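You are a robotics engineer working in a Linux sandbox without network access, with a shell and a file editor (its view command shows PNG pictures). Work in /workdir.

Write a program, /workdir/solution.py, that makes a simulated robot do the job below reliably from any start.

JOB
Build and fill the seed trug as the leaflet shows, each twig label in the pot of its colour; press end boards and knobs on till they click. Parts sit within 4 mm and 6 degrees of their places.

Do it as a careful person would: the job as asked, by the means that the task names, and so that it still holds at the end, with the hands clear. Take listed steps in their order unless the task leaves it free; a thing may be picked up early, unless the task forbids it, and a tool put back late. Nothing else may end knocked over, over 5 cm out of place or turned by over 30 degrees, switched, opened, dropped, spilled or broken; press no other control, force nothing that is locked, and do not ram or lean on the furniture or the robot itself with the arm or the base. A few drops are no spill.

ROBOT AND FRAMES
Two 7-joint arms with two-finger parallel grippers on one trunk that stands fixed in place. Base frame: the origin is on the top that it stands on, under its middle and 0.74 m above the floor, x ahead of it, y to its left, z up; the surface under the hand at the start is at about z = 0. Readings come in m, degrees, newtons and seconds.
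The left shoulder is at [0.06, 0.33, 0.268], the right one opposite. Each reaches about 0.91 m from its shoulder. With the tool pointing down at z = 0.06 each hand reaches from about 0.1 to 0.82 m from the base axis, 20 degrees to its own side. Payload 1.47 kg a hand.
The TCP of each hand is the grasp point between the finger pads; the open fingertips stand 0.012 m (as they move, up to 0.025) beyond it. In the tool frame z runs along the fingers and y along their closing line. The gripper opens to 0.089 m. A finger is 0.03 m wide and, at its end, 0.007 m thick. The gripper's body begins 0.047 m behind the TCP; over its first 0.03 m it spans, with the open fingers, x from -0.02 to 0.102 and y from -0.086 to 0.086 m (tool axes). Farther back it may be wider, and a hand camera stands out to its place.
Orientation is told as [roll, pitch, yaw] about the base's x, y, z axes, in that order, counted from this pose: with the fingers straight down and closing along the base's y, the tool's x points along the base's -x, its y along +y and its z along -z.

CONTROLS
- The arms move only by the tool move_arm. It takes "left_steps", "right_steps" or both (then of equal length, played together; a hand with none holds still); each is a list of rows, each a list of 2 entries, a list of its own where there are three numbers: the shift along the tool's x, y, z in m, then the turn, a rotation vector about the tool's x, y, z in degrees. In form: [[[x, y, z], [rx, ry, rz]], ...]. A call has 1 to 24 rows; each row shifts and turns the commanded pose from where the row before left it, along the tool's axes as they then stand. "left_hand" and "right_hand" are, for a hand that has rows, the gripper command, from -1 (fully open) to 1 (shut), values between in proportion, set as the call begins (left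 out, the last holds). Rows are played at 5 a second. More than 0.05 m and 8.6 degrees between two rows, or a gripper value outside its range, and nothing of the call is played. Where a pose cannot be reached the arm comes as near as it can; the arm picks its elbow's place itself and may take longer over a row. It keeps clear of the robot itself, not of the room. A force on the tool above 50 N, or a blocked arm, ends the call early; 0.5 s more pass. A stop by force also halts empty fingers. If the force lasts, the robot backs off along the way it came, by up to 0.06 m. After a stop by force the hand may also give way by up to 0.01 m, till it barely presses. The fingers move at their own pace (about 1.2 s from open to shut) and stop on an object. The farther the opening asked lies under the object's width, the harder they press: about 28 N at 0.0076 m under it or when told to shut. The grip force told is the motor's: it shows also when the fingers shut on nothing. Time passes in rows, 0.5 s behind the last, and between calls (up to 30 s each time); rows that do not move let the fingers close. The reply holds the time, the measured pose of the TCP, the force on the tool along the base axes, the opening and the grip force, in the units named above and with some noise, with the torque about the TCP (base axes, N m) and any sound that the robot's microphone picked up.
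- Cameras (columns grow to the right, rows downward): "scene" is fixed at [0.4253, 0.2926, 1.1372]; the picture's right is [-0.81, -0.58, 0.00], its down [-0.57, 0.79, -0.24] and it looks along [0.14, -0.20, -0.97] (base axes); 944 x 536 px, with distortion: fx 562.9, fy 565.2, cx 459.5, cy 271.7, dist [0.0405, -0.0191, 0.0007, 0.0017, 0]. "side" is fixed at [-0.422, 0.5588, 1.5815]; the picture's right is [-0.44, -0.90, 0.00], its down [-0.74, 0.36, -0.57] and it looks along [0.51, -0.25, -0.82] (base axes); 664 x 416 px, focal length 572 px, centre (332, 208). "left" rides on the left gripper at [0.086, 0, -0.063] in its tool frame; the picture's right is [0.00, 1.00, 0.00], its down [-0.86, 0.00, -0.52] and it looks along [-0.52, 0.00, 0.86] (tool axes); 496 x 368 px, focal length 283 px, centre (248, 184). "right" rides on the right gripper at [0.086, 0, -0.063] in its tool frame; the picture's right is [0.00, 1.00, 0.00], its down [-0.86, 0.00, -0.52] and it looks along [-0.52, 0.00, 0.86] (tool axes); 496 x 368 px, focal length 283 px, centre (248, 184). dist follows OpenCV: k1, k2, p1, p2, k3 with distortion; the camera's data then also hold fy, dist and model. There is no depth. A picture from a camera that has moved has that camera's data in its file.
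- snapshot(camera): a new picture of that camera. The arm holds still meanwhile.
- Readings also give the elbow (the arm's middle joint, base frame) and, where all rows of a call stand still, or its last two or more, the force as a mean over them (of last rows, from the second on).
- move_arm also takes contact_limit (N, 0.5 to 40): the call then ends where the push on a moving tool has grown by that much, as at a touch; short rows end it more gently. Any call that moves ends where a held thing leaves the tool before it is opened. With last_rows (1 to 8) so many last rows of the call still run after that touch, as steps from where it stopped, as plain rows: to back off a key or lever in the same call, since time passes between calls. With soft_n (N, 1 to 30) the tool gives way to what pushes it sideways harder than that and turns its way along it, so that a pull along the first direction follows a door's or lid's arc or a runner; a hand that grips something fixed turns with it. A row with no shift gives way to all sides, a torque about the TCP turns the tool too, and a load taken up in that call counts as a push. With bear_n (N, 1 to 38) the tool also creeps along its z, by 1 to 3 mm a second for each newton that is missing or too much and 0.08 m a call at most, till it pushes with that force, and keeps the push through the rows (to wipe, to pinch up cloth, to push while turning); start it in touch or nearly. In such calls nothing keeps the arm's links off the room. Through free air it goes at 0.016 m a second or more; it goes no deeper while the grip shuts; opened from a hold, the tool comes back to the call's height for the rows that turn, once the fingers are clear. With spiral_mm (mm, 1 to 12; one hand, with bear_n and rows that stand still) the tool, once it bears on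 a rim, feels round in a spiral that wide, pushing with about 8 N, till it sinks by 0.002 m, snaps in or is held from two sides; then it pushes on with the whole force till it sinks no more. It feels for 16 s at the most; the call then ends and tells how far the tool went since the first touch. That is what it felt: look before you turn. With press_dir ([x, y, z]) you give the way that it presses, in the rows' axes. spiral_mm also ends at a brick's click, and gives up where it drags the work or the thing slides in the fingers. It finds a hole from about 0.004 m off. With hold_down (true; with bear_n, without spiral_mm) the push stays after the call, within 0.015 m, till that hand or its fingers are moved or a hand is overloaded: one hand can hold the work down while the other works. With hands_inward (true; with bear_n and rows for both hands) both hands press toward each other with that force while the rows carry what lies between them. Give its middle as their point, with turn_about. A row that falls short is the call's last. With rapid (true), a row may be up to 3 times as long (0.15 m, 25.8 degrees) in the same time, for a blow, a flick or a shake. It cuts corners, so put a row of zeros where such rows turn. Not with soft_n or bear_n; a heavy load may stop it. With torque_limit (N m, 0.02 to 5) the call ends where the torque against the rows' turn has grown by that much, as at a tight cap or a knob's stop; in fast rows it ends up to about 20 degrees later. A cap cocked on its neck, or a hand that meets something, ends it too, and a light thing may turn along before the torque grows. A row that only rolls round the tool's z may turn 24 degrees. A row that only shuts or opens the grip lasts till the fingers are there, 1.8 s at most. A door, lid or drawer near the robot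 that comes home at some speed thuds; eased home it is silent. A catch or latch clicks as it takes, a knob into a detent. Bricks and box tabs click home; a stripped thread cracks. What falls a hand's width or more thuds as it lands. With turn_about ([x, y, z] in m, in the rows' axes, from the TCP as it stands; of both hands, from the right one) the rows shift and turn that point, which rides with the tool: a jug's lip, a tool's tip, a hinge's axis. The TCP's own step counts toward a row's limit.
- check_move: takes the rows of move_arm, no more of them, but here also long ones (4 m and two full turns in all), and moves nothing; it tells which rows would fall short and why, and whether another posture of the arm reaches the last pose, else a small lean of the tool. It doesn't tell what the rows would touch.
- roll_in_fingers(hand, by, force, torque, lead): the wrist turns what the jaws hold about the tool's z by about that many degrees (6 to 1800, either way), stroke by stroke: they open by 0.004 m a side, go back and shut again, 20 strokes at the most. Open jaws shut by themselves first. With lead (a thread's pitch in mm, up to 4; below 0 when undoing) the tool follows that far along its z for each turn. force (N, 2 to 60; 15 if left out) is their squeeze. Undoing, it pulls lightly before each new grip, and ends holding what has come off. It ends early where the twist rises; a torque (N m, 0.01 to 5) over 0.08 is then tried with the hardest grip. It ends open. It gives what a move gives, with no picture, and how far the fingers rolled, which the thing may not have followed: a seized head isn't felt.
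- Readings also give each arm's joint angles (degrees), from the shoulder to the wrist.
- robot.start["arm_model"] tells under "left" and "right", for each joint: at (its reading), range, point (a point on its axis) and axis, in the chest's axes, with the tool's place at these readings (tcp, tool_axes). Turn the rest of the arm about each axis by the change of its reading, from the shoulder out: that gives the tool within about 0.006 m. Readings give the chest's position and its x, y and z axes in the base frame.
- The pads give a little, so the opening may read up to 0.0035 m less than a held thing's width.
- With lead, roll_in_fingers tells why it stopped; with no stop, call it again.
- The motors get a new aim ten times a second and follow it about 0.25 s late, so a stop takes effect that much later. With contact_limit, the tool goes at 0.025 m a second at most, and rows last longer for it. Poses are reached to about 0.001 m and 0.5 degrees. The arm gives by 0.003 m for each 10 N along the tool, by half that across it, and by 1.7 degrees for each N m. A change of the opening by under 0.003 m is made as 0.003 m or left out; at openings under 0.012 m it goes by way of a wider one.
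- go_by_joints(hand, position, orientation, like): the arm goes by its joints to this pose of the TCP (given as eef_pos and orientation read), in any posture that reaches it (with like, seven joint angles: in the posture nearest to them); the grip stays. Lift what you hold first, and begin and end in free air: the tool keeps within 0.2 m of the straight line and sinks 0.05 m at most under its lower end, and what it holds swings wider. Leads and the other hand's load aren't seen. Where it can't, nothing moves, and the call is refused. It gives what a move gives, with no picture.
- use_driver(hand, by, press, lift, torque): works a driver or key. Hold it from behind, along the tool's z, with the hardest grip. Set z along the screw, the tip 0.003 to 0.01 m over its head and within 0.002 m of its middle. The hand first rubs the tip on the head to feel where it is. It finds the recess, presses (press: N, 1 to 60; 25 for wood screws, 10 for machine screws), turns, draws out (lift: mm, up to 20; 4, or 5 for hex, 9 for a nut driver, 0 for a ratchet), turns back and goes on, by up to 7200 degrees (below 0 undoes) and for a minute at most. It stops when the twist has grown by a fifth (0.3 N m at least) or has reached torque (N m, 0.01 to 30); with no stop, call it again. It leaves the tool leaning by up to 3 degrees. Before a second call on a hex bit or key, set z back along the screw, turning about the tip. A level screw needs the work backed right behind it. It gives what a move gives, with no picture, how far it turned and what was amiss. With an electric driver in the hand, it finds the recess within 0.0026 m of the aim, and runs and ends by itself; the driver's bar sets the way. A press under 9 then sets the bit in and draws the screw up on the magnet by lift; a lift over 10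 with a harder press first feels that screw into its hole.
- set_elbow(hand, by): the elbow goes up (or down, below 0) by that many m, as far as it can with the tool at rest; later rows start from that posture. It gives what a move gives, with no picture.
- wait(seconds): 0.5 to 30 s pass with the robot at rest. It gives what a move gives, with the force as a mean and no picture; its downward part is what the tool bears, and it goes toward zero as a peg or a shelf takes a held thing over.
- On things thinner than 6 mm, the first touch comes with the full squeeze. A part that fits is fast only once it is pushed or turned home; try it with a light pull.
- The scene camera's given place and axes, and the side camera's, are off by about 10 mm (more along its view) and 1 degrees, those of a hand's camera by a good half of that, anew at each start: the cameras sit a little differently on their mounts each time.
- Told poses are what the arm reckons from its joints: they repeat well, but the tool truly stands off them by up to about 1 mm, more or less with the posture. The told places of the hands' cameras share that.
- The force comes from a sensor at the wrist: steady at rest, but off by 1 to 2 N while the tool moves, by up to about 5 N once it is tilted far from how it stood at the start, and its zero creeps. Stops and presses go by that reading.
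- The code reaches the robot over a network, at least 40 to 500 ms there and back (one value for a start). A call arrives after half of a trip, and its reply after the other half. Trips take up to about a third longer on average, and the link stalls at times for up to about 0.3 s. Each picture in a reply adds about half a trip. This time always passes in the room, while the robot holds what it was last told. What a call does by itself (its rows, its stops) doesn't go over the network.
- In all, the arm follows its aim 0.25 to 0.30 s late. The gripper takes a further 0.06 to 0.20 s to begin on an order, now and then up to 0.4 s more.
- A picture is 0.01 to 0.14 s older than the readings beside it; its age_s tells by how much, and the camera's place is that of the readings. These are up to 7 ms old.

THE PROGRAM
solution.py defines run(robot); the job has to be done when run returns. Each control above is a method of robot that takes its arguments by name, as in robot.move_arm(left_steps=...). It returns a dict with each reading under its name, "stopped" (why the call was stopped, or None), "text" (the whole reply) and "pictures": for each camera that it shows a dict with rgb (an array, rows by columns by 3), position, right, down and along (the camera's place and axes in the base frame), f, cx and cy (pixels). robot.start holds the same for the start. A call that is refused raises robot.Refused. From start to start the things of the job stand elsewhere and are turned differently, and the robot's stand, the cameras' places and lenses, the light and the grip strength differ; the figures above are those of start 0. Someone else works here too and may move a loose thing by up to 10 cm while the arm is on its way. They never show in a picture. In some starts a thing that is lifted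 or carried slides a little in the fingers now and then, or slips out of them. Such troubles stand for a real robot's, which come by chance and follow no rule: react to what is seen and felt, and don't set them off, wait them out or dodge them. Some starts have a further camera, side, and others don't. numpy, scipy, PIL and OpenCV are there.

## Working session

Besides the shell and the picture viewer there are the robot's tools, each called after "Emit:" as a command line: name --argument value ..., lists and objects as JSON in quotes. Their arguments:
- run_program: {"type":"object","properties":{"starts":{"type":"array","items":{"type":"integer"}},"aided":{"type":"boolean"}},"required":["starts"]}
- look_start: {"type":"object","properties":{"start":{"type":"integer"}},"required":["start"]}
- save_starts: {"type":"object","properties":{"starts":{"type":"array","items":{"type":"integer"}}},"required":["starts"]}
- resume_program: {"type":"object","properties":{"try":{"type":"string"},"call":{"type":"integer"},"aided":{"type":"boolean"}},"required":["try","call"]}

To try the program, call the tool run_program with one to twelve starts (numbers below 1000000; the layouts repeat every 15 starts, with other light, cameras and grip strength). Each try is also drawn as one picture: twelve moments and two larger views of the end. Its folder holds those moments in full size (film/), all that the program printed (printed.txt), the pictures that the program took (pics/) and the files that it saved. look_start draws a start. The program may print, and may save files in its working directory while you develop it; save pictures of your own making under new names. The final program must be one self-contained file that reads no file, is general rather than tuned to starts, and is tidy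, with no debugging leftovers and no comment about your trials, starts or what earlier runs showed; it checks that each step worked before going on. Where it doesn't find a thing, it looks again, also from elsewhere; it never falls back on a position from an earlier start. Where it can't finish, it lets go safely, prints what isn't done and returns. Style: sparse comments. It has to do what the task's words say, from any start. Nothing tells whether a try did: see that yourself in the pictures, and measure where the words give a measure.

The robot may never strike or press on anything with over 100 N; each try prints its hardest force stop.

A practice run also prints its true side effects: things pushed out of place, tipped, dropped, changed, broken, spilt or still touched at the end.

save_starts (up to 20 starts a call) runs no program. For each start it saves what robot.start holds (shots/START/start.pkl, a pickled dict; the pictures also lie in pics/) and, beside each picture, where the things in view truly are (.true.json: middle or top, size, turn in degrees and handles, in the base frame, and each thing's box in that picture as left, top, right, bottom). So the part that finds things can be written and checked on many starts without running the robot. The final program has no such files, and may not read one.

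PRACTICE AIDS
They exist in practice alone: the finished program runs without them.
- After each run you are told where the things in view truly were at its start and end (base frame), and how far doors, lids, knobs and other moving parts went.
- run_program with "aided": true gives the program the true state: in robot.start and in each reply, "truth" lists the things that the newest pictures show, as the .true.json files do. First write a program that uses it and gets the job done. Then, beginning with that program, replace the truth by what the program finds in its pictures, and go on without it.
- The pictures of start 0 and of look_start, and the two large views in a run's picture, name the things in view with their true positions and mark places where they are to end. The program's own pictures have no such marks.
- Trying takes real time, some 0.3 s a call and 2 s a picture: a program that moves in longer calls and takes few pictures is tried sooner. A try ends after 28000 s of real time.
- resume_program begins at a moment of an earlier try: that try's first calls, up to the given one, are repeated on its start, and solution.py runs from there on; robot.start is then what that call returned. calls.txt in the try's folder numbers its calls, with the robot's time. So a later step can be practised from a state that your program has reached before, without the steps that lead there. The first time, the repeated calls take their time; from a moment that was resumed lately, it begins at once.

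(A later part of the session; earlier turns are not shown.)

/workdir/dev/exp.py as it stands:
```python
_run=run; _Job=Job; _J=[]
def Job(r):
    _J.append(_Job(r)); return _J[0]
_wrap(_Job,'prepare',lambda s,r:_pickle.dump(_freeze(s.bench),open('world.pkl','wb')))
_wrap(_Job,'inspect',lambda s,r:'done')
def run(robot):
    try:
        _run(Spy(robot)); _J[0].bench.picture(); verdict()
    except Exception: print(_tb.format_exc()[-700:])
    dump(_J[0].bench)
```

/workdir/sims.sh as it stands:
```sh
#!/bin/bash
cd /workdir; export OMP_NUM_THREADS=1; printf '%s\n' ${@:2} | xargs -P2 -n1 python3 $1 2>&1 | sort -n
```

```bash
cd /workdir && ./build.sh dev/00_log.py dev/exp.py && (nohup ./sims.sh t_sim.py 0 1 2 3 4 5 6 7 8 9 10 11 12 13 14 > /tmp/sims_all.txt 2>&1 &) ; cat src/10_geometry.py src/20_arm.py
```

```text
"""Builds and fills the seed trug: finds each part by sight, fits it by sight and feel, and checks it."""
import contextlib
import copy
import functools
import itertools

import cv2
import numpy as np
from scipy.optimize import linear_sum_assignment
from scipy.spatial.transform import Rotation

MM = 0.001
UP = np.array([0.0, 0.0, 1.0])
CHANCE = np.random.default_rng(0)


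class Trouble(Exception):
    """A step did not work."""


class Stuck(Trouble):
    """A step did not work, and is not likely to at another try."""


# ---------------------------------------------------------------- poses and boxes

def shift(x=0.0, y=0.0, z=0.0):
    pose = np.eye(4)
    pose[:3, 3] = x, y, z
    return pose


def turn(axis, degrees):
    pose = np.eye(4)
    i, j = {"x": (1, 2), "y": (2, 0), "z": (0, 1)}[axis]
    c, s = np.cos(np.radians(degrees)), np.sin(np.radians(degrees))
    pose[i, i], pose[i, j], pose[j, i], pose[j, j] = c, -s, s, c
    return pose


def flat(x, y, z, yaw=0.0):
    return shift(x, y, z) @ turn("z", yaw)


def twist(six):
    """The pose for a shift and a rotation vector, or one pose for each of many."""
    six = np.asarray(six, float)
    pose = np.tile(np.eye(4), six.shape[:-1] + (1, 1))
    pose[..., :3, 3], pose[..., :3, :3] = six[..., :3], Rotation.from_rotvec(six[..., 3:]).as_matrix()
    return pose


def untwist(pose):
    return np.r_[pose[:3, 3], Rotation.from_matrix(pose[:3, :3]).as_rotvec()]


def inverse(pose):
    return np.linalg.inv(pose)


def apply(pose, points):
    return np.asarray(points) @ pose[:3, :3].T + pose[:3, 3]


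def unit(v):
    return v / (np.linalg.norm(v, axis=-1, keepdims=True) + 1e-12)


def yaw_of(pose):
    return np.degrees(np.arctan2(pose[1, 0], pose[0, 0]))


def lean_of(pose):
    return np.degrees(np.arccos(np.clip(pose[2, 2], -1, 1)))


def has_fallen(pose):
    return bool(lean_of(pose) > 15)


def apart(a, b):
    return np.linalg.norm(a[:3, 3] - b[:3, 3])


def angle_between(a, b):
    return np.degrees(Rotation.from_matrix(a[:3, :3].T @ b[:3, :3]).magnitude())


def raised(pose, by, up=UP):
    return shift(*up * by) @ pose


CORNERS = np.array(list(itertools.product((-1, 1), repeat=3)), float)


class Boxes:
    """Oriented boxes, each rounded off by a radius."""

    def __init__(self, poses=(), halves=(), radii=()):
        self.poses = np.reshape(poses, (-1, 4, 4))
        self.halves = np.reshape(halves, (-1, 3))
        self.radii = np.reshape(radii, -1)

    def __len__(self):
        return len(self.poses)

    def __add__(self, other):
        return join([self, other])

    def at(self, poses):
        """Copies of the boxes at one pose or at each of many."""
        poses = np.reshape(poses, (-1, 1, 4, 4))
        return Boxes(poses @ self.poses, np.tile(self.halves, (len(poses), 1)), np.tile(self.radii, len(poses)))

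    def grown(self, by):
        return Boxes(self.poses, self.halves, self.radii + by)

    def mirrored(self):
        mirror = np.diag([1, -1, 1, 1])
        return Boxes(mirror @ self.poses @ mirror, self.halves, self.radii)

    def extents(self):
        return np.einsum("nij,nj->ni", abs(self.poses[:, :3, :3]), self.halves) + self.radii[:, None]

    def corners(self):
        local = CORNERS * (self.halves + self.radii[:, None])[:, None]
        return local @ self.poses[:, :3, :3].transpose(0, 2, 1) + self.poses[:, None, :3, 3]

    def bottom(self):
        return self.poses[:, 2, 3] - self.extents()[:, 2]

    def gaps(self, other, most=0.05):
        """For each box, a lower bound of its distance from the other boxes."""
        gaps = np.full(len(self), most)
        offset = other.poses[None, :, :3, 3] - self.poses[:, None, :3, 3]
        near = (abs(offset) < self.extents()[:, None] + other.extents()[None] + most).all(2)
        i, j = np.nonzero(near)
        if not len(i):
            return gaps
        mine = self.poses[i, :3, :3].transpose(0, 2, 1)
        theirs = other.poses[j, :3, :3].transpose(0, 2, 1)
        offset = offset[i, j]
        crossed = np.cross(mine[:, :, None], theirs[:, None]).reshape(-1, 9, 3)
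        axes = unit(np.concatenate([mine, theirs, crossed, offset[:, None]], 1))
        across = axes.transpose(0, 2, 1)
        room = (abs(offset[:, None] @ across) - self.halves[i, None] @ abs(mine @ across)
                - other.halves[j, None] @ abs(theirs @ across))[:, 0]
        room[abs(axes).sum(2) < 0.5] = -1.0
        np.minimum.at(gaps, i, room.max(1) - self.radii[i] - other.radii[j])
        return gaps

    def contain(self, points):
        local = (points[None] - self.poses[:, None, :3, 3]) @ self.poses[:, :3, :3]
        return (abs(local) <= (self.halves + self.radii[:, None])[:, None]).all(2).any(0)

    def hide(self, eye, points):
        """Which points the boxes hide from the eye."""
        if not len(self) or not len(points):
            return np.zeros(len(points), bool)
        low, high = np.minimum(points.min(0), eye), np.maximum(points.max(0), eye)
        centres, extents = self.poses[:, :3, 3], self.extents()
        near = ((centres + extents > low) & (centres - extents < high)).all(1)
        axes = self.poses[near, :3, :3]
        start = (points[None] - centres[near, None]) @ axes
        way = (eye - points)[None] @ axes + 1e-12
        half = (self.halves + self.radii[:, None])[near, None]
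        a, b = (-half - start) / way, (half - start) / way
        return (np.minimum(a, b).max(2).clip(0) < np.maximum(a, b).min(2).clip(None, 1)).any(0)


def join(groups):
    groups = [Boxes(), *groups]
    return Boxes(*(np.concatenate([getattr(g, part) for g in groups]) for part in ("poses", "halves", "radii")))


# Sizes of shapes are written in mm.

def block(x0, x1, y0, y1, z0, z1):
    low, high = np.array([x0, y0, z0]) * MM, np.array([x1, y1, z1]) * MM
    return Boxes(shift(*(low + high) / 2), abs(high - low) / 2, 0.0)


def bar(a, b, width=0.0, depth=0.0, radius=0.0):
    a, b = np.array(a) * MM, np.array(b) * MM
    along = unit(b - a)
    side = unit(np.cross(along, np.eye(3)[abs(along).argmin()]))
    pose = shift(*(a + b) / 2)
    pose[:3, :3] = np.stack([np.cross(side, along), side, along], 1)
    return Boxes(pose, [width * MM / 2, depth * MM / 2, np.linalg.norm(b - a) / 2], radius * MM)


def drum(radius, z0, z1, sides=8):
    half = radius * np.tan(np.pi / sides)
    return block(-radius, radius, -half, half, z0, z1).at([turn("z", 360 * k / sides) for k in range(sides // 2)])


# ---------------------------------------------------------------- the robot's body

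HANDS = ("left", "right")
FULL_OPENING = 0.0888
LINKS = np.array([[0, 0, 0], [0, 0, 0], [0, 0, 293], [52.5, 0, 0], [-77.5, 0, 342.5], [0, 0, 0], [-76, 0, 97]]) * MM
TOOL = shift(z=0.1498) @ turn("z", 180)
FINGERS_DOWN = turn("y", 180)
LENS = shift(0.086, 0, -0.063) @ turn("y", -31.1) @ turn("z", 90)
LINK_BOXES = {
    1: block(0, 0, -70, 8, 0, 115).grown(0.06),
    2: bar((0, 0, -170), (0, 0, -70), radius=56) + bar((0, 0, -90), (52, -20, 0), radius=58),
    3: join([bar((0, -25, 0), (0, 75, 0), radius=62), bar((0, 68, 0), (-77, 65, 80), radius=58),
             bar((0, 0, 0), (-77, 0, 80), radius=56), bar((0, 60, 0), (-77, 0, 190), radius=55),
             block(-77, -77, 0, 50, 80, 125).grown(0.054), bar((-77, 0, 80), (-77, 0, 230), radius=51)]),
    4: block(0, 0, -18, 44, -70, 0).grown(0.047),
    5: block(-76, 0, -12, 12, 0, 0).grown(0.046) + bar((-76, 0, 5), (-76, 0, 65), radius=45),
}
MAST = join([drum(52, 0, 50), block(-130, 45, -32, 32, 0, 125), block(-65, -20, -22, 22, 0, 1000),
             block(-110, 80, -70, 70, 680, 1000)])
WALLS = block(-400, -230, -2000, 2000, 0, 2000) + block(1120, 1300, -2000, 2000, 0, 2000)
COLUMN = join([drum(70, 0, 110, 12), drum(54, 0, 300, 12), block(-95, -50, -30, 30, 0, 70)])
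PALM = join([block(-23, 23, -53, 53, -77, -45), block(-31, 31, -53, 53, -115, -77),
             block(-38, 38, -53, 53, -180, -115), block(-58, -30, -18, 18, -119, -79)])
CAMERA_BODY = block(72, 104, -14, 14, -96, -58) + bar((34, 0, -122), (82, 0, -88), 9, 9)


def finger_swing(opening):
    return np.arcsin((opening / 2 - 0.0089) / 0.055)


def tip_reach(opening):
    """How far the fingertips stand beyond the TCP."""
    return 0.055 * np.cos(finger_swing(opening)) - 0.030


def finger_boxes(opening):
    y, tip = opening / 2 / MM, tip_reach(opening) / MM
    swing = finger_swing(opening) + np.radians(26)
    knuckle = (0, 35 + 47 * np.sin(swing), -90 + 47 * np.cos(swing))
    finger = join([block(-15.3, 15.3, y, y + 7, tip - 38, tip), block(-10, 10, y, y + 14, tip - 38, tip - 13),
                   block(-15, 15, y + 1, y + 19, tip - 54, tip - 38),
                   bar((0, y + 14, tip - 48), knuckle, 8, 0, radius=7), bar(knuckle, (0, 35, -90), radius=8)])
    return finger.at([np.eye(4), turn("z", 180)])


def hand_boxes(opening):
    return finger_boxes(opening) + PALM + CAMERA_BODY


class Arm:
    """Kinematics of one arm; joint angles in degrees, many postures at a time."""

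    def __init__(self, model, chest):
        self.shoulder = np.array(model["point"][0]) + chest
        self.sign = np.sign(model["axis"][0][2])
        self.limits = np.array(model["range"]) + [[8, -8], [8, -8], [8, -8], [36, -18], [8, -8], [8, -8], [12, -12]]
        self.column = COLUMN.at(shift(*self.shoulder[:2]))
        self.parts = {k: boxes if self.shoulder[1] > 0 else boxes.mirrored() for k, boxes in LINK_BOXES.items()}
        self.crown = Boxes(shift(*self.shoulder), [0, 0, 0], 0.1)

    def frames(self, joints):
        joints = np.radians(np.reshape(joints, (-1, 7)))
        pose, frames = shift(*self.shoulder), []
        for k in range(7):
            i, j, angle = (2, 0, joints[:, k]) if k % 2 else (0, 1, self.sign * joints[:, k])
            step = np.tile(shift(*LINKS[k]), (len(joints), 1, 1))
            step[:, i, i] = step[:, j, j] = np.cos(angle)
            step[:, j, i], step[:, i, j] = np.sin(angle), -np.sin(angle)
            pose = pose @ step
            frames.append(pose)
        return frames + [pose @ TOOL]

    def tool(self, joints):
        return self.frames(joints)[-1]

    def links(self, joints):
        """The links' boxes, one group for each link."""
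        frames = self.frames(joints)
        return [boxes.at(frames[k]) for k, boxes in self.parts.items()]

    def first_guess(self, poses):
        along = poses[:, :3, 2]
        knee = poses[:, :3, 3] - 0.2468 * along - self.shoulder
        bearing = np.arctan2(knee[:, 1], knee[:, 0])
        pitch = np.arctan2(along[:, 0] * np.cos(bearing) + along[:, 1] * np.sin(bearing), along[:, 2]) % (2 * np.pi)
        out = np.hypot(knee[:, 0], knee[:, 1]) + 0.076 * np.cos(pitch)
        height = knee[:, 2] - 0.076 * np.sin(pitch)
        upper, fore = np.hypot(0.0525, 0.293), np.hypot(0.0775, 0.3425)
        bend = np.arccos(np.clip((out ** 2 + height ** 2 - upper ** 2 - fore ** 2) / (2 * upper * fore), -1, 0.98))
        lift = np.arctan2(out, height) - np.arctan2(fore * np.sin(bend), upper + fore * np.cos(bend))
        joints = np.zeros((len(poses), 7))
        joints[:, 0] = self.sign * np.degrees(bearing)
        joints[:, 1] = np.degrees(lift) - 10.2
        joints[:, 3] = np.degrees(bend) + 22.9
        joints[:, 5] = np.degrees(pitch) - joints[:, 1] - joints[:, 3]
        rest = self.tool(joints)[:, :3, :3].transpose(0, 2, 1) @ poses[:, :3, :3]
        joints[:, 6] = self.sign * np.degrees(np.arctan2(rest[:, 1, 0] - rest[:, 0, 1], rest[:, 0, 0] + rest[:, 1, 1]))
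        return joints

    def flipped_guess(self, poses):
        """Postures with the wrist turned over, which reach nearer to the shoulder."""
        joints = self.solve(poses)[0]
        roll = -150 * np.sign(joints[:, 4])
        return np.c_[joints[:, :2], 0 * roll, joints[:, 3].clip(None, 150), roll, -joints[:, 5], joints[:, 6] + 180]

    def solve(self, poses, like=None):
        """Elbow-up postures for the tool poses, or those nearest to `like`; and which of them can be taken."""
        poses = np.reshape(poses, (-1, 4, 4))
        like = self.first_guess(poses) if like is None else np.broadcast_to(like, (len(poses), 7))
        joints = like.astype(float)
        for _ in range(10):
            frames = self.frames(joints)
            tool = frames[-1]
            error = np.c_[poses[:, :3, 3] - tool[:, :3, 3],
                          0.1 * np.cross(tool[:, :3, :3], poses[:, :3, :3], axis=1).sum(2)]
            axes = np.stack([f[:, :3, 1] if k % 2 else self.sign * f[:, :3, 2] for k, f in enumerate(frames[:7])], 1)
            levers = tool[:, None, :3, 3] - np.stack([f[:, :3, 3] for f in frames[:7]], 1)
            jacobian = np.concatenate([np.cross(axes, levers), 0.2 * axes], 2)
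            ease = np.radians(like - joints) * [0, 0, 0.7, 0, 0.2, 0, 0]
            wanted = error - (ease[:, None] @ jacobian)[:, 0]
            square = jacobian.transpose(0, 2, 1) @ jacobian + 2e-6 * np.eye(6)
            step = ease + (jacobian @ np.linalg.solve(square, wanted[..., None]))[..., 0]
            joints += np.degrees(step / np.maximum(1, abs(step).max(1, keepdims=True) / 0.5))
        joints = (joints + 180) % 360 - 180
        within = ((joints > self.limits[:, 0]) & (joints < self.limits[:, 1])).all(1)
        return joints, within & (abs(error).max(1) < 0.001) & (abs(joints[:, 2]) < 45)
```

```bash
cd /workdir && cat src/30_shapes.py
```

```text
# ---------------------------------------------------------------- the shapes of the parts

PAINTS = {"red": (1.3, -0.3), "yellow": (0.38, -1.4), "blue": (-0.35, 0.37),
          "purple": (0.62, 0.65), "white": (0.21, -0.22), "green": (-0.55, -0.75)}
SURFACES = ("none", "any", "paint", "wood", "pale", "sage", "dark", "ruddy", "soil", "print", *PAINTS)
EDGE = np.dtype([("point", float, 3), ("along", float, 3), ("out", float, 3), ("faces", float, (2, 3)),
                 ("surface", int), ("sharp", bool), ("depth", float)])


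def edge(a, b, faces, surface, depth, sharp=True, spacing=7.0):
    """Samples of the edge from a to b, where two faces with these normals meet."""
    a, b = np.array(a, float), np.array(b, float)
    count = int(np.ceil(np.linalg.norm(b - a) / spacing))
    samples = np.zeros(count, EDGE)
    samples["point"] = (a + (b - a) * (np.arange(count)[:, None] + 0.5) / count) * MM
    samples["along"], samples["faces"], samples["sharp"] = unit(b - a), unit(np.array(faces, float)), sharp
    samples["surface"], samples["depth"] = SURFACES.index(surface), depth * MM
    samples["out"] = unit(samples["faces"].sum(1))
    return samples


def placed(edges, pose):
    edges = edges.copy()
    edges["point"] = apply(pose, edges["point"])
    for direction in ("along", "out", "faces"):
        edges[direction] = edges[direction] @ pose[:3, :3].T
    return edges


def prism(outline, z0, z1, surface, depth, corners=True):
    """Edges of a prism whose outline runs anticlockwise, or clockwise round a hole."""
    points = np.c_[outline, np.zeros(len(outline))]
    ends = np.roll(points, -1, 0)
    sides = np.cross(ends - points, UP)
    edges = []
    for k, (a, b) in enumerate(zip(points, ends)):
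        edges += [edge(a + z * UP, b + z * UP, (face, sides[k]), surface, depth) for z, face in ((z0, -UP), (z1, UP))]
        if corners:
            edges.append(edge(a + z0 * UP, a + z1 * UP, (sides[k - 1], sides[k]), surface, depth))
    return np.concatenate(edges)


def upright(half_outline, thickness, surface, depth):
    """Edges of a board that stands along x, from the right half of its outline."""
    outline = half_outline + [(-x, z) for x, z in reversed(half_outline)]
    return placed(prism(outline, -thickness / 2, thickness / 2, surface, depth), turn("x", 90))


def oblong(x0, x1, y0, y1):
    return [(x0, y0), (x1, y0), (x1, y1), (x0, y1)]


def lathe(profile, surface, depth, sides=24):
    """Edges of a turned shape; the profile of (radius, height) runs with the material on its left."""
    profile = np.array([(r, 0, z) for r, z in profile], float)
    normals = unit(np.cross([0, 1, 0], np.diff(profile, axis=0)))
    facet = [turn("z", side * 180 / sides)[:3, :3] for side in (-1, 1)]
    edges = []
    for k, normal in enumerate(normals):
        if abs(normal[0]) > 0.3 and np.linalg.norm(profile[k + 1] - profile[k]) > 3:
            edges.append(edge(profile[k], profile[k + 1], [f @ normal for f in facet], surface, depth, False, 4.0))
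        if k:
            edges.append(edge(profile[k] - [0, 1, 0], profile[k] + [0, 1, 0], normals[k - 1:k + 1], surface, depth,
                              normals[k - 1] @ normal < 0.5))
    return np.concatenate([placed(np.concatenate(edges), turn("z", 360 * k / sides)) for k in range(sides)])


def hole(x, y, radius, z0, z1, surface, depth, sides):
    profile = [(radius + 1, z1), (radius, z1), (radius, z0), (radius + 1, z0)]
    edges = lathe(profile, surface, depth, sides)
    return placed(edges[edges["sharp"]], shift(x * MM, y * MM))


def band(radius, z, out, surface):
    """The line round a stick at which a colour ends, going up (1) or down (-1)."""
    line = edge((radius, -1, z), (radius, 1, z), [(1, 0, 0), (0, 0, 0)], surface, 4, False)
    line["out"] = out * UP
    return np.concatenate([placed(line, turn("z", yaw)) for yaw in range(0, 360, 18)])


def both(edges):
    return np.concatenate([edges, placed(edges, turn("z", 180))])


def twice(boxes):
    return boxes.at([np.eye(4), turn("z", 180)])


class Shape:
    """What a part looks like and what room it takes; the origin lies under its middle."""

    def __init__(self, name, edges, boxes, heart, repeat=180, solid=None):
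        self.name, self.boxes, self.repeat = name, boxes, repeat
        self.solid = boxes if solid is None else solid
        self.heart, self.heart_surface = np.array(heart[0]) * MM, SURFACES.index(heart[1])
        edges = np.concatenate(edges)
        buried = self.solid.contain(edges["point"] + 0.7 * MM * edges["out"])
        self.edges = np.random.default_rng(0).permutation(edges[~buried])
        self.radius = np.hypot(*self.edges["point"][:, :2].T).max()

    def skin(self):
        """Points just inside its edges, and their surfaces."""
        edges = self.edges[self.edges["surface"] > 0][:100]
        return edges["point"] - edges["out"] * edges["depth"][:, None] / 2, edges["surface"]


POT_PLACES = {"red": (-66, 35), "yellow": (0, 35), "blue": (66, 35),
              "purple": (-66, -35), "white": (0, -35), "green": (66, -35)}

FLOOR = Shape(
    "floor",
    [prism(oblong(-125, 125, -84, 84), 0, 14, "wood", 8),
     both(prism(oblong(99.7, 110.3, -30.5, 30.5)[::-1], 0, 14, "none", 2, corners=False)),
     both(prism(oblong(89.3, 97.5, -57.7, 57.7), 14, 32, "none", 3))],
    block(-125, 125, -84, 84, 0, 14) + twice(block(89.3, 97.5, -57.7, 57.7, 14, 32)), ((0, 0, 14), "wood"))

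END_BOXES = join([block(-82, 82, -5, 5, 0, 15.5), block(-65.5, 65.5, -5, 5, 15.5, 36), block(-16, 16, -5, 5, 36, 112),
                  twice(block(74.8, 82, -5, 5, 15.5, 38)), block(-30, 30, -5, 5, -13, 0),
                  twice(block(-32, 0, -5, 5, 0, 90.7).at(shift(0.0655, 0, 0.036) @ turn("y", -33.08)))])
END = Shape(
    "end board",
    [upright([(82, 0), (82, 38), (76.3, 38), (74.8, 33), (74.8, 15.5), (65.5, 15.5), (65.5, 36), (16, 112)],
             10, "sage", 4),
     prism(oblong(-30, 30, -5, 5), -13, 0, "none", 3), lathe([(4, 113), (4, 133), (3, 134.5), (0, 134.5)], "none", 2, 16)],
    END_BOXES + drum(4, 112, 134, 4), ((0, 0, 50), "sage"), solid=END_BOXES + drum(2.7, 112, 133, 4))

SLAT = Shape(
    "slat", [upright([(98, 0), (99.4, 4), (99.4, 14), (110.6, 14), (110.6, 4), (112, 0), (123, 0), (123, 34)],
                     8, "pale", 3.5)],
    join([block(-123, 123, -4, 4, 14, 34), block(-99.4, 99.4, -4, 4, 0, 14), twice(block(110.7, 123, -4, 4, 0, 14))]),
    ((0, 0, 30), "pale"))

PLATE = Shape(
    "pot plate",
    [prism(oblong(-99, 99, -65, 65), 0, 6, "wood", 5)] + [hole(x, y, 20.5, 0, 6, "wood", 4, 20)
                                                         for x, y in POT_PLACES.values()],
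    join([block(-99, 99, -14.5, 14.5, 0, 6), twice(block(-99, 99, 55.5, 65, 0, 6)),
          twice(block(86.5, 99, -65, 65, 0, 6)), twice(block(20.5, 45.5, -65, 65, 0, 6))]), ((0, 0, 6), "wood"))

HANDLE = Shape(
    "handle", [prism(oblong(-122, 122, -11, 11), 0, 12, "wood", 7), both(hole(105, 0, 4.6, 0, 12, "none", 2, 12))],
    block(-122, 122, -11, 11, 0, 12), ((0, 0, 8), "wood"))

POT = Shape(
    "pot",
    [lathe([(0, 0), (15, 0), (16.9, 9)], "any", 6), lathe([(16.9, 9), (21.6, 32)], "paint", 6),
     lathe([(21.6, 32), (23.1, 33.5), (23.3, 44.5), (22.4, 45.8), (21.2, 46.2)], "paint", 2),
     lathe([(21.2, 46.2), (20.5, 45.6), (20.45, 43)], "none", 1),
     lathe([(20, 45), (20, 46.2), (0, 46.2)], "soil", 5)],
    drum(23.3, 32, 46.5, 12) + drum(21.6, 16, 32) + drum(18.3, 0, 16), ((0, 0, 42), "soil"), 0,
    drum(21, 32, 41) + drum(16, 16, 32) + drum(13.5, 0, 16))

LABEL = Shape(
    "label",
    [lathe([(0, 0), (3.5, 0), (4.5, 2), (4.5, 42)], "dark", 3.5, 16), lathe([(4.5, 42), (4.5, 71)], "wood", 3.5, 16),
     lathe([(4.5, 71), (4.5, 86.5), (3.3, 88), (0, 88)], "paint", 3.5, 16),
     band(4.5, 42, 1, "dark"), band(4.5, 71, -1, "paint")],
    drum(4.5, 0, 88, 4), ((0, 0, 57), "any"), 0, drum(3, 0, 87, 4))

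KNOB = Shape(
    "knob", [lathe([(0, 0), (9, 0), (9.7, 1.5), (9.7, 14.5), (8.6, 17), (6, 19), (0, 20)], "ruddy", 5)],
    drum(10, 0, 20), ((0, 0, 12), "ruddy"), 0, drum(8, 1, 16))

END_RACK = Shape("end rack", [prism(oblong(-60, 60, -48, 48), 0, 18, "dark", 6)],
                 block(-60, 60, -48, 48, 0, 18), ((0, 0, 18), "dark"))
RIDGES = ((13, 21), (31, 39))
SLAT_RACK = Shape(
    "slat rack", [prism(oblong(-50, 50, -41, 41), 0, 12, "dark", 5),
                  *[both(prism(oblong(-50, 50, *y), 12, 23, "none", 4)) for y in RIDGES]],
    block(-50, 50, -41, 41, 0, 23), ((0, 0, 12), "dark"),
    solid=join([block(-50, 50, -41, 41, 0, 12), *[twice(block(-50, 50, *y, 12, 23)) for y in RIDGES]]))
HOLDER = Shape("label holder", [prism(oblong(-118, 118, -17, 17), 0, 26, "dark", 7)],
               block(-118, 118, -17, 17, 0, 26), ((0, 0, 20), "any"))

LEAFLET_FACE = shift(0, -0.09, 0.006) @ turn("x", 58)
LEAFLET = Shape(
    "leaflet", [placed(prism(oblong(-212, 212, 0, 296), -2, 0, "pale", 7), LEAFLET_FACE)],
    block(-215, 215, -6, 310, -8, 1).at(LEAFLET_FACE) + block(-195, 195, 50, 108, 0, 220), ((0, -11, 131), "print"), 360,
    block(-212, 212, 0, 296, -2, 0).at(LEAFLET_FACE))

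STOCK = {END_RACK: [(END, shift(0, y, 0.018)) for y in (-0.027, 0.027)],
         SLAT_RACK: [(SLAT, shift(0, y, 0.012)) for y in (-0.026, 0.026)],
         HOLDER: [(LABEL, shift(0.04 * k - 0.1, 0, 0.005)) for k in range(6)]}
PLATE_STAND = 0.009
RESTS = {POT: [np.eye(4), shift(z=0.0146) @ turn("y", 76), shift(z=0.0465) @ turn("y", 180)],
         KNOB: [np.eye(4), shift(z=0.0097) @ turn("y", 90), shift(z=0.02) @ turn("y", 180)],
         LABEL: [shift(z=0.0045) @ turn("y", 90)],
         END: [shift(z=0.005) @ turn("x", 90)],
         SLAT: [np.eye(4), shift(z=0.004) @ turn("x", 90), shift(z=0.034) @ turn("x", 180)],
         HANDLE: [np.eye(4), shift(z=0.011) @ turn("x", 90)],
         PLATE: [np.eye(4), shift(z=PLATE_STAND)]}
PAINTED = {shape: np.array([apply(turn("z", yaw), (r * MM, 0, z * MM)) for yaw in range(0, 360, 15)])
           for shape, r, z in ((POT, 21.8, 45), (LABEL, 1.5, 83))}


class Thing:
    """A part where it is believed to be, with the things that rest in it."""

    def __init__(self, shape, pose, carrier=None):
        self.shape, self.pose, self.carrier, self.load = shape, pose, None, []
        self.colour, self.tints, self.seen_from = "", [], np.inf
        self.rest_on(carrier)

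    def __str__(self):
        return f"{self.colour} {self.shape.name}".strip()

    def rest_on(self, carrier):
        if self.carrier:
            self.carrier.load.remove(self)
        self.carrier = carrier
        if carrier:
            carrier.load.append(self)

    def with_load(self):
        return [self] + [thing for part in self.load for thing in part.with_load()]

    def move(self, pose):
        change = pose @ inverse(self.pose)
        for thing in self.with_load():
            thing.pose = change @ thing.pose

    def edges(self):
        edges = self.shape.edges.copy()
        edges["surface"][edges["surface"] == SURFACES.index("paint")] = SURFACES.index(self.colour or "any")
        return edges

    def whole(self):
        """Its shape in its colour, together with what rests in it."""
        if not self.load or self.shape is HOLDER:
            shape = copy.copy(self.shape)
            shape.edges = self.edges()
            return shape
        parts = [(part.shape, inverse(self.pose) @ part.pose) for part in self.with_load()]
        return Shape(self.shape.name, [placed(shape.edges, pose) for shape, pose in parts],
                     join(shape.boxes.at(pose) for shape, pose in parts), ((0, 0, 25), "any"),
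                     solid=join(shape.solid.at(pose) for shape, pose in parts))

    def boxes(self):
        return self.shape.boxes.at(self.pose)

    def solid(self):
        return self.shape.solid.at(self.pose)
```

```bash
cd /workdir && cat src/40_sight.py
```

```text
# ---------------------------------------------------------------- seeing

TABLE = ((-0.14, 1.1), (-0.46, 0.46))
TABLE_TOP = block(0, 20, -380, 380, -1, 0).at([shift(x) for x in np.arange(-0.04, 0.96, 0.02)])
LOOKALIKES = {"wood": ("dark",), "any": SURFACES, "red": ("ruddy",), "ruddy": ("red",), "green": ("sage",),
              "sage": ("green",), "white": ("pale",), "pale": ("white",), "soil": ("dark",)}
RESTING = np.array([0.02, 0.02, 0.0002, 0.001, 0.001, 0.2])
NUDGED = np.array([0.003, 0.003, 0.0002, 0.001, 0.001, 0.03])
MOUNTING = np.array([0.008, 0.008, 0.012, 0.017, 0.017, 0.017])
POSTURE = np.array([0.0006, 0.0006, 0.0006, 0.0015, 0.0015, 0.0015])
SETTLED = np.array([0.003, 0.003, 0.003, 0.06, 0.06, 0.06])
GRIPPED = np.array([0.004, 0.0005, 0.004, 0.004, 0.06, 0.004])


def ramp(values, zero, one):
    return np.clip((values - zero) / (one - zero), 0, 1)


def blurred(image, size):
    return cv2.blur(image.astype(np.float32), (size, size))


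def grid(xs, ys, step):
    x, y = np.meshgrid(np.arange(*xs, step), np.arange(*ys, step))
    return np.stack([x.ravel(), y.ravel(), np.zeros(x.size)], 1)


class Camera:
    """What is learned about a camera: how it sits on its mount, and how it shows the table's blue."""

    def __init__(self):
        self.pose = np.eye(4)
        self.table = None


class View:
    """One picture, with the robot's body as it stood then."""

    def __init__(self, picture, camera, body):
        self.camera, self.body, self.nudge = camera, body, np.eye(4)
        self.told = shift(*picture["position"])
        axes = np.transpose([picture["right"], picture["down"], picture["along"]])
        self.told[:3, :3] = Rotation.from_matrix(axes).as_matrix()
        self.lens = np.array([[picture["f"], 0, picture["cx"] - 0.5],
                              [0, picture.get("fy", picture["f"]), picture["cy"] - 0.5], [0, 0, 1]])
        rgb = np.asarray(picture["rgb"], np.float32)
        self.size = np.array(rgb.shape[1::-1])
        if "dist" in picture:
            maps = cv2.initUndistortRectifyMap(self.lens, np.array(picture["dist"], float), None, self.lens,
                                               tuple(self.size), cv2.CV_32FC1)
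            rgb = cv2.remap(rgb, *maps, cv2.INTER_CUBIC, borderMode=cv2.BORDER_REPLICATE).clip(0, 255)
        self.rgb = rgb
        logs = np.log(cv2.GaussianBlur(rgb, (0, 0), 0.8) + 2)
        if camera.table is None:
            spots = grid((0.15, 0.85), (-0.3, 0.3), 0.01)
            colours = self.read(logs, self.project(spots[self.frames(spots)]))
            blue = colours[:, 2] - colours[:, 0]
            camera.table = np.median(colours[blue > np.percentile(blue, 80) - 0.15], 0)
        self.logs = logs - camera.table
        self.surfaces = self.sort_surfaces()

    def sort_surfaces(self):
        r, g, b = self.logs.transpose(2, 0, 1)
        red, warm, light = r - g, r - b, (r + g + b) / 3
        timber = ramp(warm, 0.55, 0.7) * ramp(red, 0.1, 0.2) * ramp(red, 1.0, 0.8)
        other = ramp(np.hypot(red, b - g), 0.12, 0.25)
        other = np.maximum(other, ramp(light, -0.7, -1.0))
        pale = ramp(warm, 0.25, 0.38) * ramp(warm, 0.78, 0.65) * ramp(light, -1.0, -0.7) * ramp(red, 0.05, 0.14)
        ink = (cv2.dilate(light, np.ones((7, 7))) - light > 0.5) & (cv2.dilate(pale, np.ones((7, 7))) > 0.5)
        printed = ramp(blurred(ink, 25), 0.03, 0.1) * ramp(blurred(other < 0.25, 25), 0.3, 0.15)
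        layers = [0 * r, other, other, timber, pale,
                  ramp(g - (r + b) / 2, 0.09, 0.15) * ramp(red, 0.2, 0.1),
                  timber * ramp(light, 0.0, -0.2), ramp(red, 0.6, 0.8) * ramp(b - g, 0.25, 0.1),
                  ramp(warm, 0.15, 0.4) * ramp(light, -0.35, -0.65) * ramp(red, 0.95, 0.7) * ramp(red, -0.1, 0.1),
                  ramp(blurred(printed, 70), 0.5, 0.7)]
        for paint in PAINTS.values():
            likeness = (red + 1j * (b - g)) / complex(*paint)
            depth = ramp(abs(likeness), 0.45, 0.65) * ramp(abs(likeness), 2.0, 1.6)
            layers.append(depth * ramp(abs(np.angle(likeness)) * min(np.hypot(*paint) + 0.15, 1), 0.42, 0.25))
        return np.array([(255 * layer).astype(np.uint8) for layer in layers])

    @property
    def pose(self):
        return self.told @ self.camera.pose @ self.nudge

    @property
    def eye(self):
        return self.pose[:3, 3]

    def project(self, points):
        rays = apply(inverse(self.pose), points) @ self.lens.T
        return rays[..., :2] / np.maximum(rays[..., 2:], 1e-3)

    def frames(self, points, margin=4):
        pixels = self.project(points)
        ahead = apply(inverse(self.pose), points)[..., 2] > 0.02
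        return ahead & ((pixels > margin) & (pixels < self.size - 1 - margin)).all(-1)

    @staticmethod
    def read(image, pixels):
        x, y = np.rint(pixels).astype(int).T
        return image[y.clip(0, image.shape[0] - 1), x.clip(0, image.shape[1] - 1)]

    def free_of(self, boxes):
        """A mask of the pixels that these boxes do not cover."""
        mask = np.ones(self.size[::-1], np.uint8)
        corners = boxes.corners()
        ahead = apply(inverse(self.pose), corners)[..., 2] > 0.004
        for pixels, keep in zip(self.project(corners), ahead):
            if keep.sum() > 2:
                cv2.fillConvexPoly(mask, cv2.convexHull(pixels[keep].clip(-20000, 20000).astype(np.int32)), 0)
        mask[[0, -1]] = mask[:, [0, -1]] = 0
        return mask

    def outline(self, shape, poses, mask, samples):
        """For each pose, at how many samples the shape's colour ends on its outline, and out of how many."""
        edges = shape.edges[shape.edges["surface"] > 0][:samples]
        relative = (inverse(self.pose) @ poses).astype(np.float32)
        eyes = -(relative[:, None, :3, 3] @ relative[:, :3, :3])[:, 0]
        first, second = (eyes @ face.T > (face * edges["point"]).sum(1) for face in edges["faces"].transpose(1, 0, 2))
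        pose, sample = np.nonzero(first != second)
        cameras = (self.lens.astype(np.float32) @ relative[:, :3])[pose]
        shown, free = [], 1
        for offset in (-edges["depth"][:, None], np.maximum(edges["depth"][:, None], 0.005)):
            points = np.c_[edges["point"] + edges["out"] * offset, np.ones(len(edges))].astype(np.float32)
            rays = np.einsum("nij,nj->in", cameras, points[sample])
            x, y = (rays[:2] / np.maximum(rays[2], 1e-4) + 0.5).clip(0, self.size[:, None] - 1).astype(int)
            shown.append(self.surfaces[edges["surface"][sample], y, x] / 255)
            free = free * mask[y, x]
        found = np.bincount(pose, free * shown[0] * (1 - 0.8 * shown[1]), len(poses))
        return found, np.bincount(pose, 0.35 + 0.65 * free, len(poses))

    def find(self, shape, rest, covered, around=None, within=0.14):
        """Where the shape shows best, resting on the table as `rest` does, and how well."""
        mask = self.free_of(self.body + covered)
        step = 0.006 if shape.name == LEAFLET.name else 0.004
        spots = grid(*TABLE, step) if around is None else grid(*np.add.outer(around[:2], (-within, within)), step)
        heart = apply(rest, shape.heart)
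        hearts = spots + heart * UP
        pixels = self.project(hearts)
        standing = lean_of(rest) < 1
        shows = self.read(self.surfaces[shape.heart_surface if standing else SURFACES.index("any")], pixels) > 70
        spots = spots[self.frames(hearts) & shows & (self.read(mask, pixels) > 0)]
        centred = shift(-heart[0], -heart[1]) @ rest
        turn_step = np.degrees(1.7 * step / max(shape.radius, 0 if standing else 0.045))
        yaws = np.arange(0, (shape.repeat if standing else 360) or 1, turn_step)
        turned = np.array([turn("z", yaw) @ centred for yaw in yaws])
        if shape.name == LEAFLET.name and len(spots):
            turned = turned[turned[:, :3, :3] @ LEAFLET_FACE[:3, 2] @ unit(self.eye - np.median(spots, 0)) > 0.5]

        def spread(some, scale):
            turns = CHANCE.normal(size=(len(some), 1)) * np.radians(turn_step) * scale * 0.6 * (len(yaws) > 1)
            some[:, :3, :3] = Rotation.from_rotvec(turns * UP).as_matrix() @ some[:, :3, :3]
            some[:, :2, 3] += CHANCE.normal(size=(len(some), 2)) * step * scale * 0.6
            return some

        return best_pose({self: mask}, shape, turned, spots, spread)

    def misfits(self, surface, things):
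        """For each pixel, how much it speaks against a part that is not among the things having this surface there."""
        like = [SURFACES.index(name) for name in LOOKALIKES.get(SURFACES[surface], ())] + [surface]
        alike = [thing for thing in things if np.isin(thing.edges()["surface"], like).any()]
        on_table = 1 - self.free_of(TABLE_TOP)
        unknown, bare = (self.free_of(self.body + join(thing.boxes().grown(2 * MM) for thing in some)) & on_table
                         for some in (alike, things))
        shows = cv2.morphologyEx((self.surfaces[surface] > 128) & unknown, cv2.MORPH_OPEN, np.ones((3, 3)))
        return np.minimum(np.sqrt(cv2.distanceTransform(1 - shows, cv2.DIST_L2, 3) / 30), np.where(bare, 1.0, 0.4))

    def visible_edges(self, thing, others):
        """The thing's edge samples that show in this view, and which of them lie on its outline."""
        edges = placed(thing.edges(), thing.pose)
        sight = unit(self.eye - edges["point"])
        facing = np.einsum("nij,nj->ni", edges["faces"], sight) > 0
        outline = facing[:, 0] != facing[:, 1]
        keep = (outline | (facing[:, 0] & edges["sharp"])) & self.frames(edges["point"], 6)
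        keep &= (abs((sight * edges["along"]).sum(1)) < 0.95) & (edges["surface"] != SURFACES.index("soil"))
        edges, outline, sight = edges[keep], outline[keep], sight[keep]
        lifted = edges["point"] + 0.3 * MM * edges["out"] + MM * sight
        keep = ~(thing.solid() + others + self.body).hide(self.eye, lifted)
        return edges[keep], outline[keep]

    def tint(self, thing, others):
        """The colour of the thing's paint as (weight, red, blue), if it shows."""
        points = apply(thing.pose, PAINTED[thing.shape])
        points = points[self.frames(points)]
        points = points[~(others + self.body).hide(self.eye, points)]
        if len(points) < len(PAINTED[thing.shape]) / 3:
            return []
        r, g, b = self.read(self.logs, self.project(points)).T
        return [(len(points) / np.linalg.norm(points[0] - self.eye) ** 4, np.median(r - g), np.median(b - g))]

    def bare_table(self):
        """Spots on the table, and how far round each of them it shows bare."""
        spots = grid(*TABLE, 0.005)
        bare = (self.read(self.surfaces[SURFACES.index("any")], self.project(spots)) < 60) & self.frames(spots)
        bare = np.pad(bare.reshape(len(np.unique(spots[:, 1])), -1).astype(np.uint8), 1)
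        return spots, 0.005 * cv2.distanceTransform(cv2.medianBlur(bare, 3), cv2.DIST_L2, 5)[1:-1, 1:-1].ravel()

    def match(self, edges, outline, reach):
        """Where the picture has an edge within reach of each sample: pixels, normals and weights."""
        pixels = self.project(edges["point"])
        along = unit(self.project(edges["point"] + MM * edges["along"]) - pixels)
        normals = along[:, ::-1] * [-1, 1]
        outward = self.project(edges["point"] + MM * edges["out"]) - pixels
        normals *= np.where((outward * normals).sum(1) < 0, -1, 1)[:, None]
        offsets = np.arange(-reach - 2, reach + 2.01, 0.5)
        line = pixels[:, None] + normals[:, None] * offsets[:, None]
        profile = np.mean([cv2.remap(self.rgb, (line + along[:, None] * k).astype(np.float32), None, cv2.INTER_CUBIC,
                                     borderMode=cv2.BORDER_REPLICATE) for k in (-1, 0, 1)], 0)
        slope = np.linalg.norm(profile[:, 4:-2] - profile[:, 2:-4], axis=2)
        strength = slope[:, 1:-1] / (25 + profile[:, 4:-4].mean(2))
        peaks = (slope[:, 1:-1] >= slope[:, 2:]) & (slope[:, 1:-1] > slope[:, :-2])
        x, y = np.rint(line).clip(0, self.size - 1).astype(int).transpose(2, 0, 1)
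        own = self.surfaces[edges["surface"][:, None], y, x] / 255
        fits = 0.15 + (own[:, :-8] - own[:, 8:]).clip(0) * outline[:, None]
        scores = np.sqrt(strength) * peaks * fits * np.exp(-(offsets[4:-4] / reach) ** 2)
        rows, best = np.arange(len(edges)), scores.argmax(1)
        a, b, c = (slope[rows, best + k] for k in range(3))
        found = offsets[4:-4][best] + (0.25 * (a - c) / (a - 2 * b + c - 1e-9)).clip(-0.5, 0.5)
        weights = ramp(strength[rows, best], 0.04, 0.25) * peaks[rows, best]
        return pixels + normals * found[:, None], normals, weights


def outline_scores(masks, shape, poses, samples):
    """How well the shape's outline shows at each pose, in the free parts of the views."""
    parts = np.array_split(poses, len(poses) * samples // 100000 + 1)
    found, count = np.sum([np.hstack([view.outline(shape, part, mask, samples) for part in parts])
                           for view, mask in masks.items()], 0)
    return found / (count + 1)


def best_pose(masks, shape, turned, shifts, spread):
    """The pose, near one of the turned poses after one of the shifts, at which the outline shows best, and how well."""
    if not len(turned) or not len(shifts):
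        return None, 0.0

    def scores(some, samples):
        return outline_scores(masks, shape, some, samples)

    def best(some, samples, keep):
        return some[np.argsort(-scores(some, samples))[:keep]]

    def moved(poses, by):
        poses[..., :3, 3] += by
        return poses

    total = (shape.edges["surface"] > 0).sum()
    samples = min(total, max(24, total // 12, 1500000 // len(turned) // len(shifts)))
    rough = np.array([scores(moved(np.tile(pose, (len(shifts), 1, 1)), shifts), samples) for pose in turned])
    i, j = np.unravel_index(np.argsort(-rough, None)[:4000], rough.shape)
    poses = best(moved(turned[i], shifts[j]), min(total, max(300, total // 3)), 60)
    for scale, keep in ((1.0, 20), (0.6, 8), (0.3, 1)):
        poses = best(np.concatenate([poses, spread(np.repeat(poses, 400 // len(poses), 0), scale)]), total, keep)
    return poses[0], scores(poses, total)[0]


def tumbled_poses(views, shape, spot, things):
    """Different poses near the spot, turned any way, at which the shape shows best in the views."""
    points, surfaces = shape.skin()
    middle = (points.min(0) + points.max(0)) / 2
    points = points - middle
    sizes = np.sqrt((np.cross(points[:, None], np.eye(3)) ** 2).sum(2).mean(0))
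    maps = {surface: [view.misfits(surface, things) for view in views] for surface in set(surfaces)}
    masks = {view: view.free_of(view.body) for view in views}
    flips = np.array([turn(axis, angle) for axis in "xyz" for angle in (90, 180, 270)])

    def misfit(surface, where):
        return np.mean([view.read(misfits, view.project(where)).T for view, misfits in zip(views, maps[surface])], 0)

    def best(poses, keep, spacing, sharp):
        world = points @ poses[:, :3, :3].transpose(0, 2, 1) + poses[:, None, :3, 3]
        lowest = world[..., 2].min(1)
        costs = sum(misfit(surface, world[:, surfaces == surface]).sum(1) for surface in maps) / len(points)
        costs += np.maximum(lowest, -50 * lowest) + 0.3 * np.linalg.norm(poses[:, :2, 3] - spot[:2], axis=1)
        if sharp:
            costs -= 0.6 * outline_scores(masks, shape, poses @ shift(*-middle), 200)
        chosen, order = [], np.argsort(costs)
        while len(order) and len(chosen) < keep:
            chosen.append(order[0])
            order = order[abs(world[order, :12] - world[order[0], :12]).max((1, 2)) > spacing]
        return poses[chosen]

    def favourites(ranked, count):
        return ranked[(len(ranked) * CHANCE.random(count) ** 2).astype(int)]

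    cloud = spot + CHANCE.uniform((-0.17, -0.17, 0), (0.17, 0.17, 0.12), (200000, 3))
    anchors = np.concatenate([CHANCE.choice(np.flatnonzero(surfaces == surface), 30000 // len(maps)) for surface in maps])
    poses = twist(np.c_[0 * points[anchors], Rotation.random(len(anchors), CHANCE).as_rotvec()])
    for surface in maps:
        own = surfaces[anchors] == surface
        poses[own, :3, 3] = favourites(cloud[np.argsort(misfit(surface, cloud))[:int(2e5 * sizes.max() ** 2)]], own.sum())
    poses[:, :3, 3] -= np.einsum("nij,nj->ni", poses[:, :3, :3], points[anchors])
    poses = best(poses, 200, 0.01, False)
    for k, step in enumerate(np.geomspace(0.02, 0.001, 14)):
        noise = CHANCE.normal(size=(3000, 6)) * np.r_[1, 1, 1, 1 / sizes] * step * CHANCE.random((3000, 1))
        varied = [favourites(poses, 3000) @ twist(noise), *poses[:20, None] @ flips]
        poses = best(np.concatenate([poses, *varied]), 200 - 12 * k, 0.006, k > 3)
    return best(poses, 8, 0.009, True) @ shift(*-middle)


def solids(things, but=None):
    return join([thing.solid().grown(MM) for thing in things if thing is not but])


def leverage(frame, points, pulls):
    pulls = pulls @ frame[:3, :3]
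    return np.c_[pulls, np.cross(apply(inverse(frame), points), pulls)]


def fit(views, slack, things, reaches=(4, 3, 2, 1.5), cameras=(), axes=None):
    """Moves each thing in `slack`, within its slack, till the edges of it and its load lie on those in the views.

    The listed cameras are set right on their mounts as well. The slack counts along the base's axes, or in the
    frames in `axes`. Returns the standard deviations that remain for each thing.
    """
    unknowns = [*slack, *cameras, *views]
    place = {unknown: slice(6 * k, 6 * k + 6) for k, unknown in enumerate(unknowns)}
    stiffness = np.concatenate([*slack.values(), *[MOUNTING] * len(cameras), *[POSTURE] * len(views)]) ** -2.0
    moved = np.concatenate([np.zeros(6 * len(slack)), *[untwist(camera.pose) for camera in cameras],
                            *[untwist(view.nudge) for view in views]])

    def frame_of(thing):
        return (axes or {}).get(thing, shift(*apply(thing.pose, thing.shape.heart)))

    owners = {part: thing for thing in sorted(slack, key=lambda t: -len(t.with_load())) for part in thing.with_load()}
    for reach in reaches:
        matches = []
        for part, owner in owners.items():
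            others = solids(things, part)
            for view in views:
                edges, outline = view.visible_edges(part, others)
                use = outline | (reach < 5)
                if use.sum() > 2:
                    found = view.match(edges[use], outline[use], reach)
                    matches.append((view, part, owner, apply(inverse(part.pose), edges["point"][use]), *found))
        for _ in range(4):
            normal, pull = np.diag(stiffness), -stiffness * moved
            for view, part, owner, local, pixels, normals, weights in matches:
                points = apply(part.pose, local)
                here, seen = view.project(points), apply(inverse(view.pose), points)
                misses = ((pixels - here) * normals).sum(1)
                pulls = np.c_[normals * view.lens[0, 0], -((here - view.lens[:2, 2]) * normals).sum(1)] / seen[:, 2:]
                pulls = pulls @ view.pose[:3, :3].T
                rows = {owner: leverage(frame_of(owner), points, pulls), view: -leverage(view.pose, points, pulls)}
                if view.camera in cameras:
                    rows[view.camera] = rows[view]
                weights = weights / (1 + (misses / (0.3 * reach)) ** 2) ** 2 / 0.7 ** 2
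                index = np.r_[tuple(place[unknown] for unknown in rows)]
                jacobian = np.hstack(list(rows.values()))
                normal[np.ix_(index, index)] += jacobian.T * weights @ jacobian
                pull[index] += jacobian.T @ (weights * misses)
            step = np.linalg.solve(normal, pull)
            moved += step
            poses = {part: frame_of(owner) @ twist(step[place[owner]]) @ inverse(frame_of(owner)) @ part.pose
                     for part, owner in owners.items()}
            for part, pose in poses.items():
                part.pose = pose
            for camera in cameras:
                camera.pose = camera.pose @ twist(step[place[camera]])
            for view in views:
                view.nudge = view.nudge @ twist(step[place[view]])
    deviations = np.sqrt(np.diag(np.linalg.inv(normal)))
    return {thing: deviations[place[thing]] for thing in slack}


def support(views, parts, things):
    """The share of the parts' outlines that the views bear out, and the number of samples that this rests on."""
    hits = []
    for part, view in itertools.product(parts, views):
        edges, outline = view.visible_edges(part, solids(things, part))
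        edges = edges[outline & (edges["surface"] > 0)]
        if len(edges):
            near = max(1.2, 1.1 * MM * view.lens[0, 0] / apart(view.pose, part.pose))
            pixels, normals, weights = view.match(edges, np.ones(len(edges), bool), np.ceil(2 * near))
            misses = abs(((pixels - view.project(edges["point"])) * normals).sum(1))
            x, y = np.rint(pixels - 2 * normals).clip(0, view.size - 1).astype(int).T
            hits.append((misses < near) & (weights > 0.15) & (view.surfaces[edges["surface"], y, x] > 60))
    hits = np.concatenate([[], *hits])
    return (hits.mean() if len(hits) else 0.0), len(hits)
```

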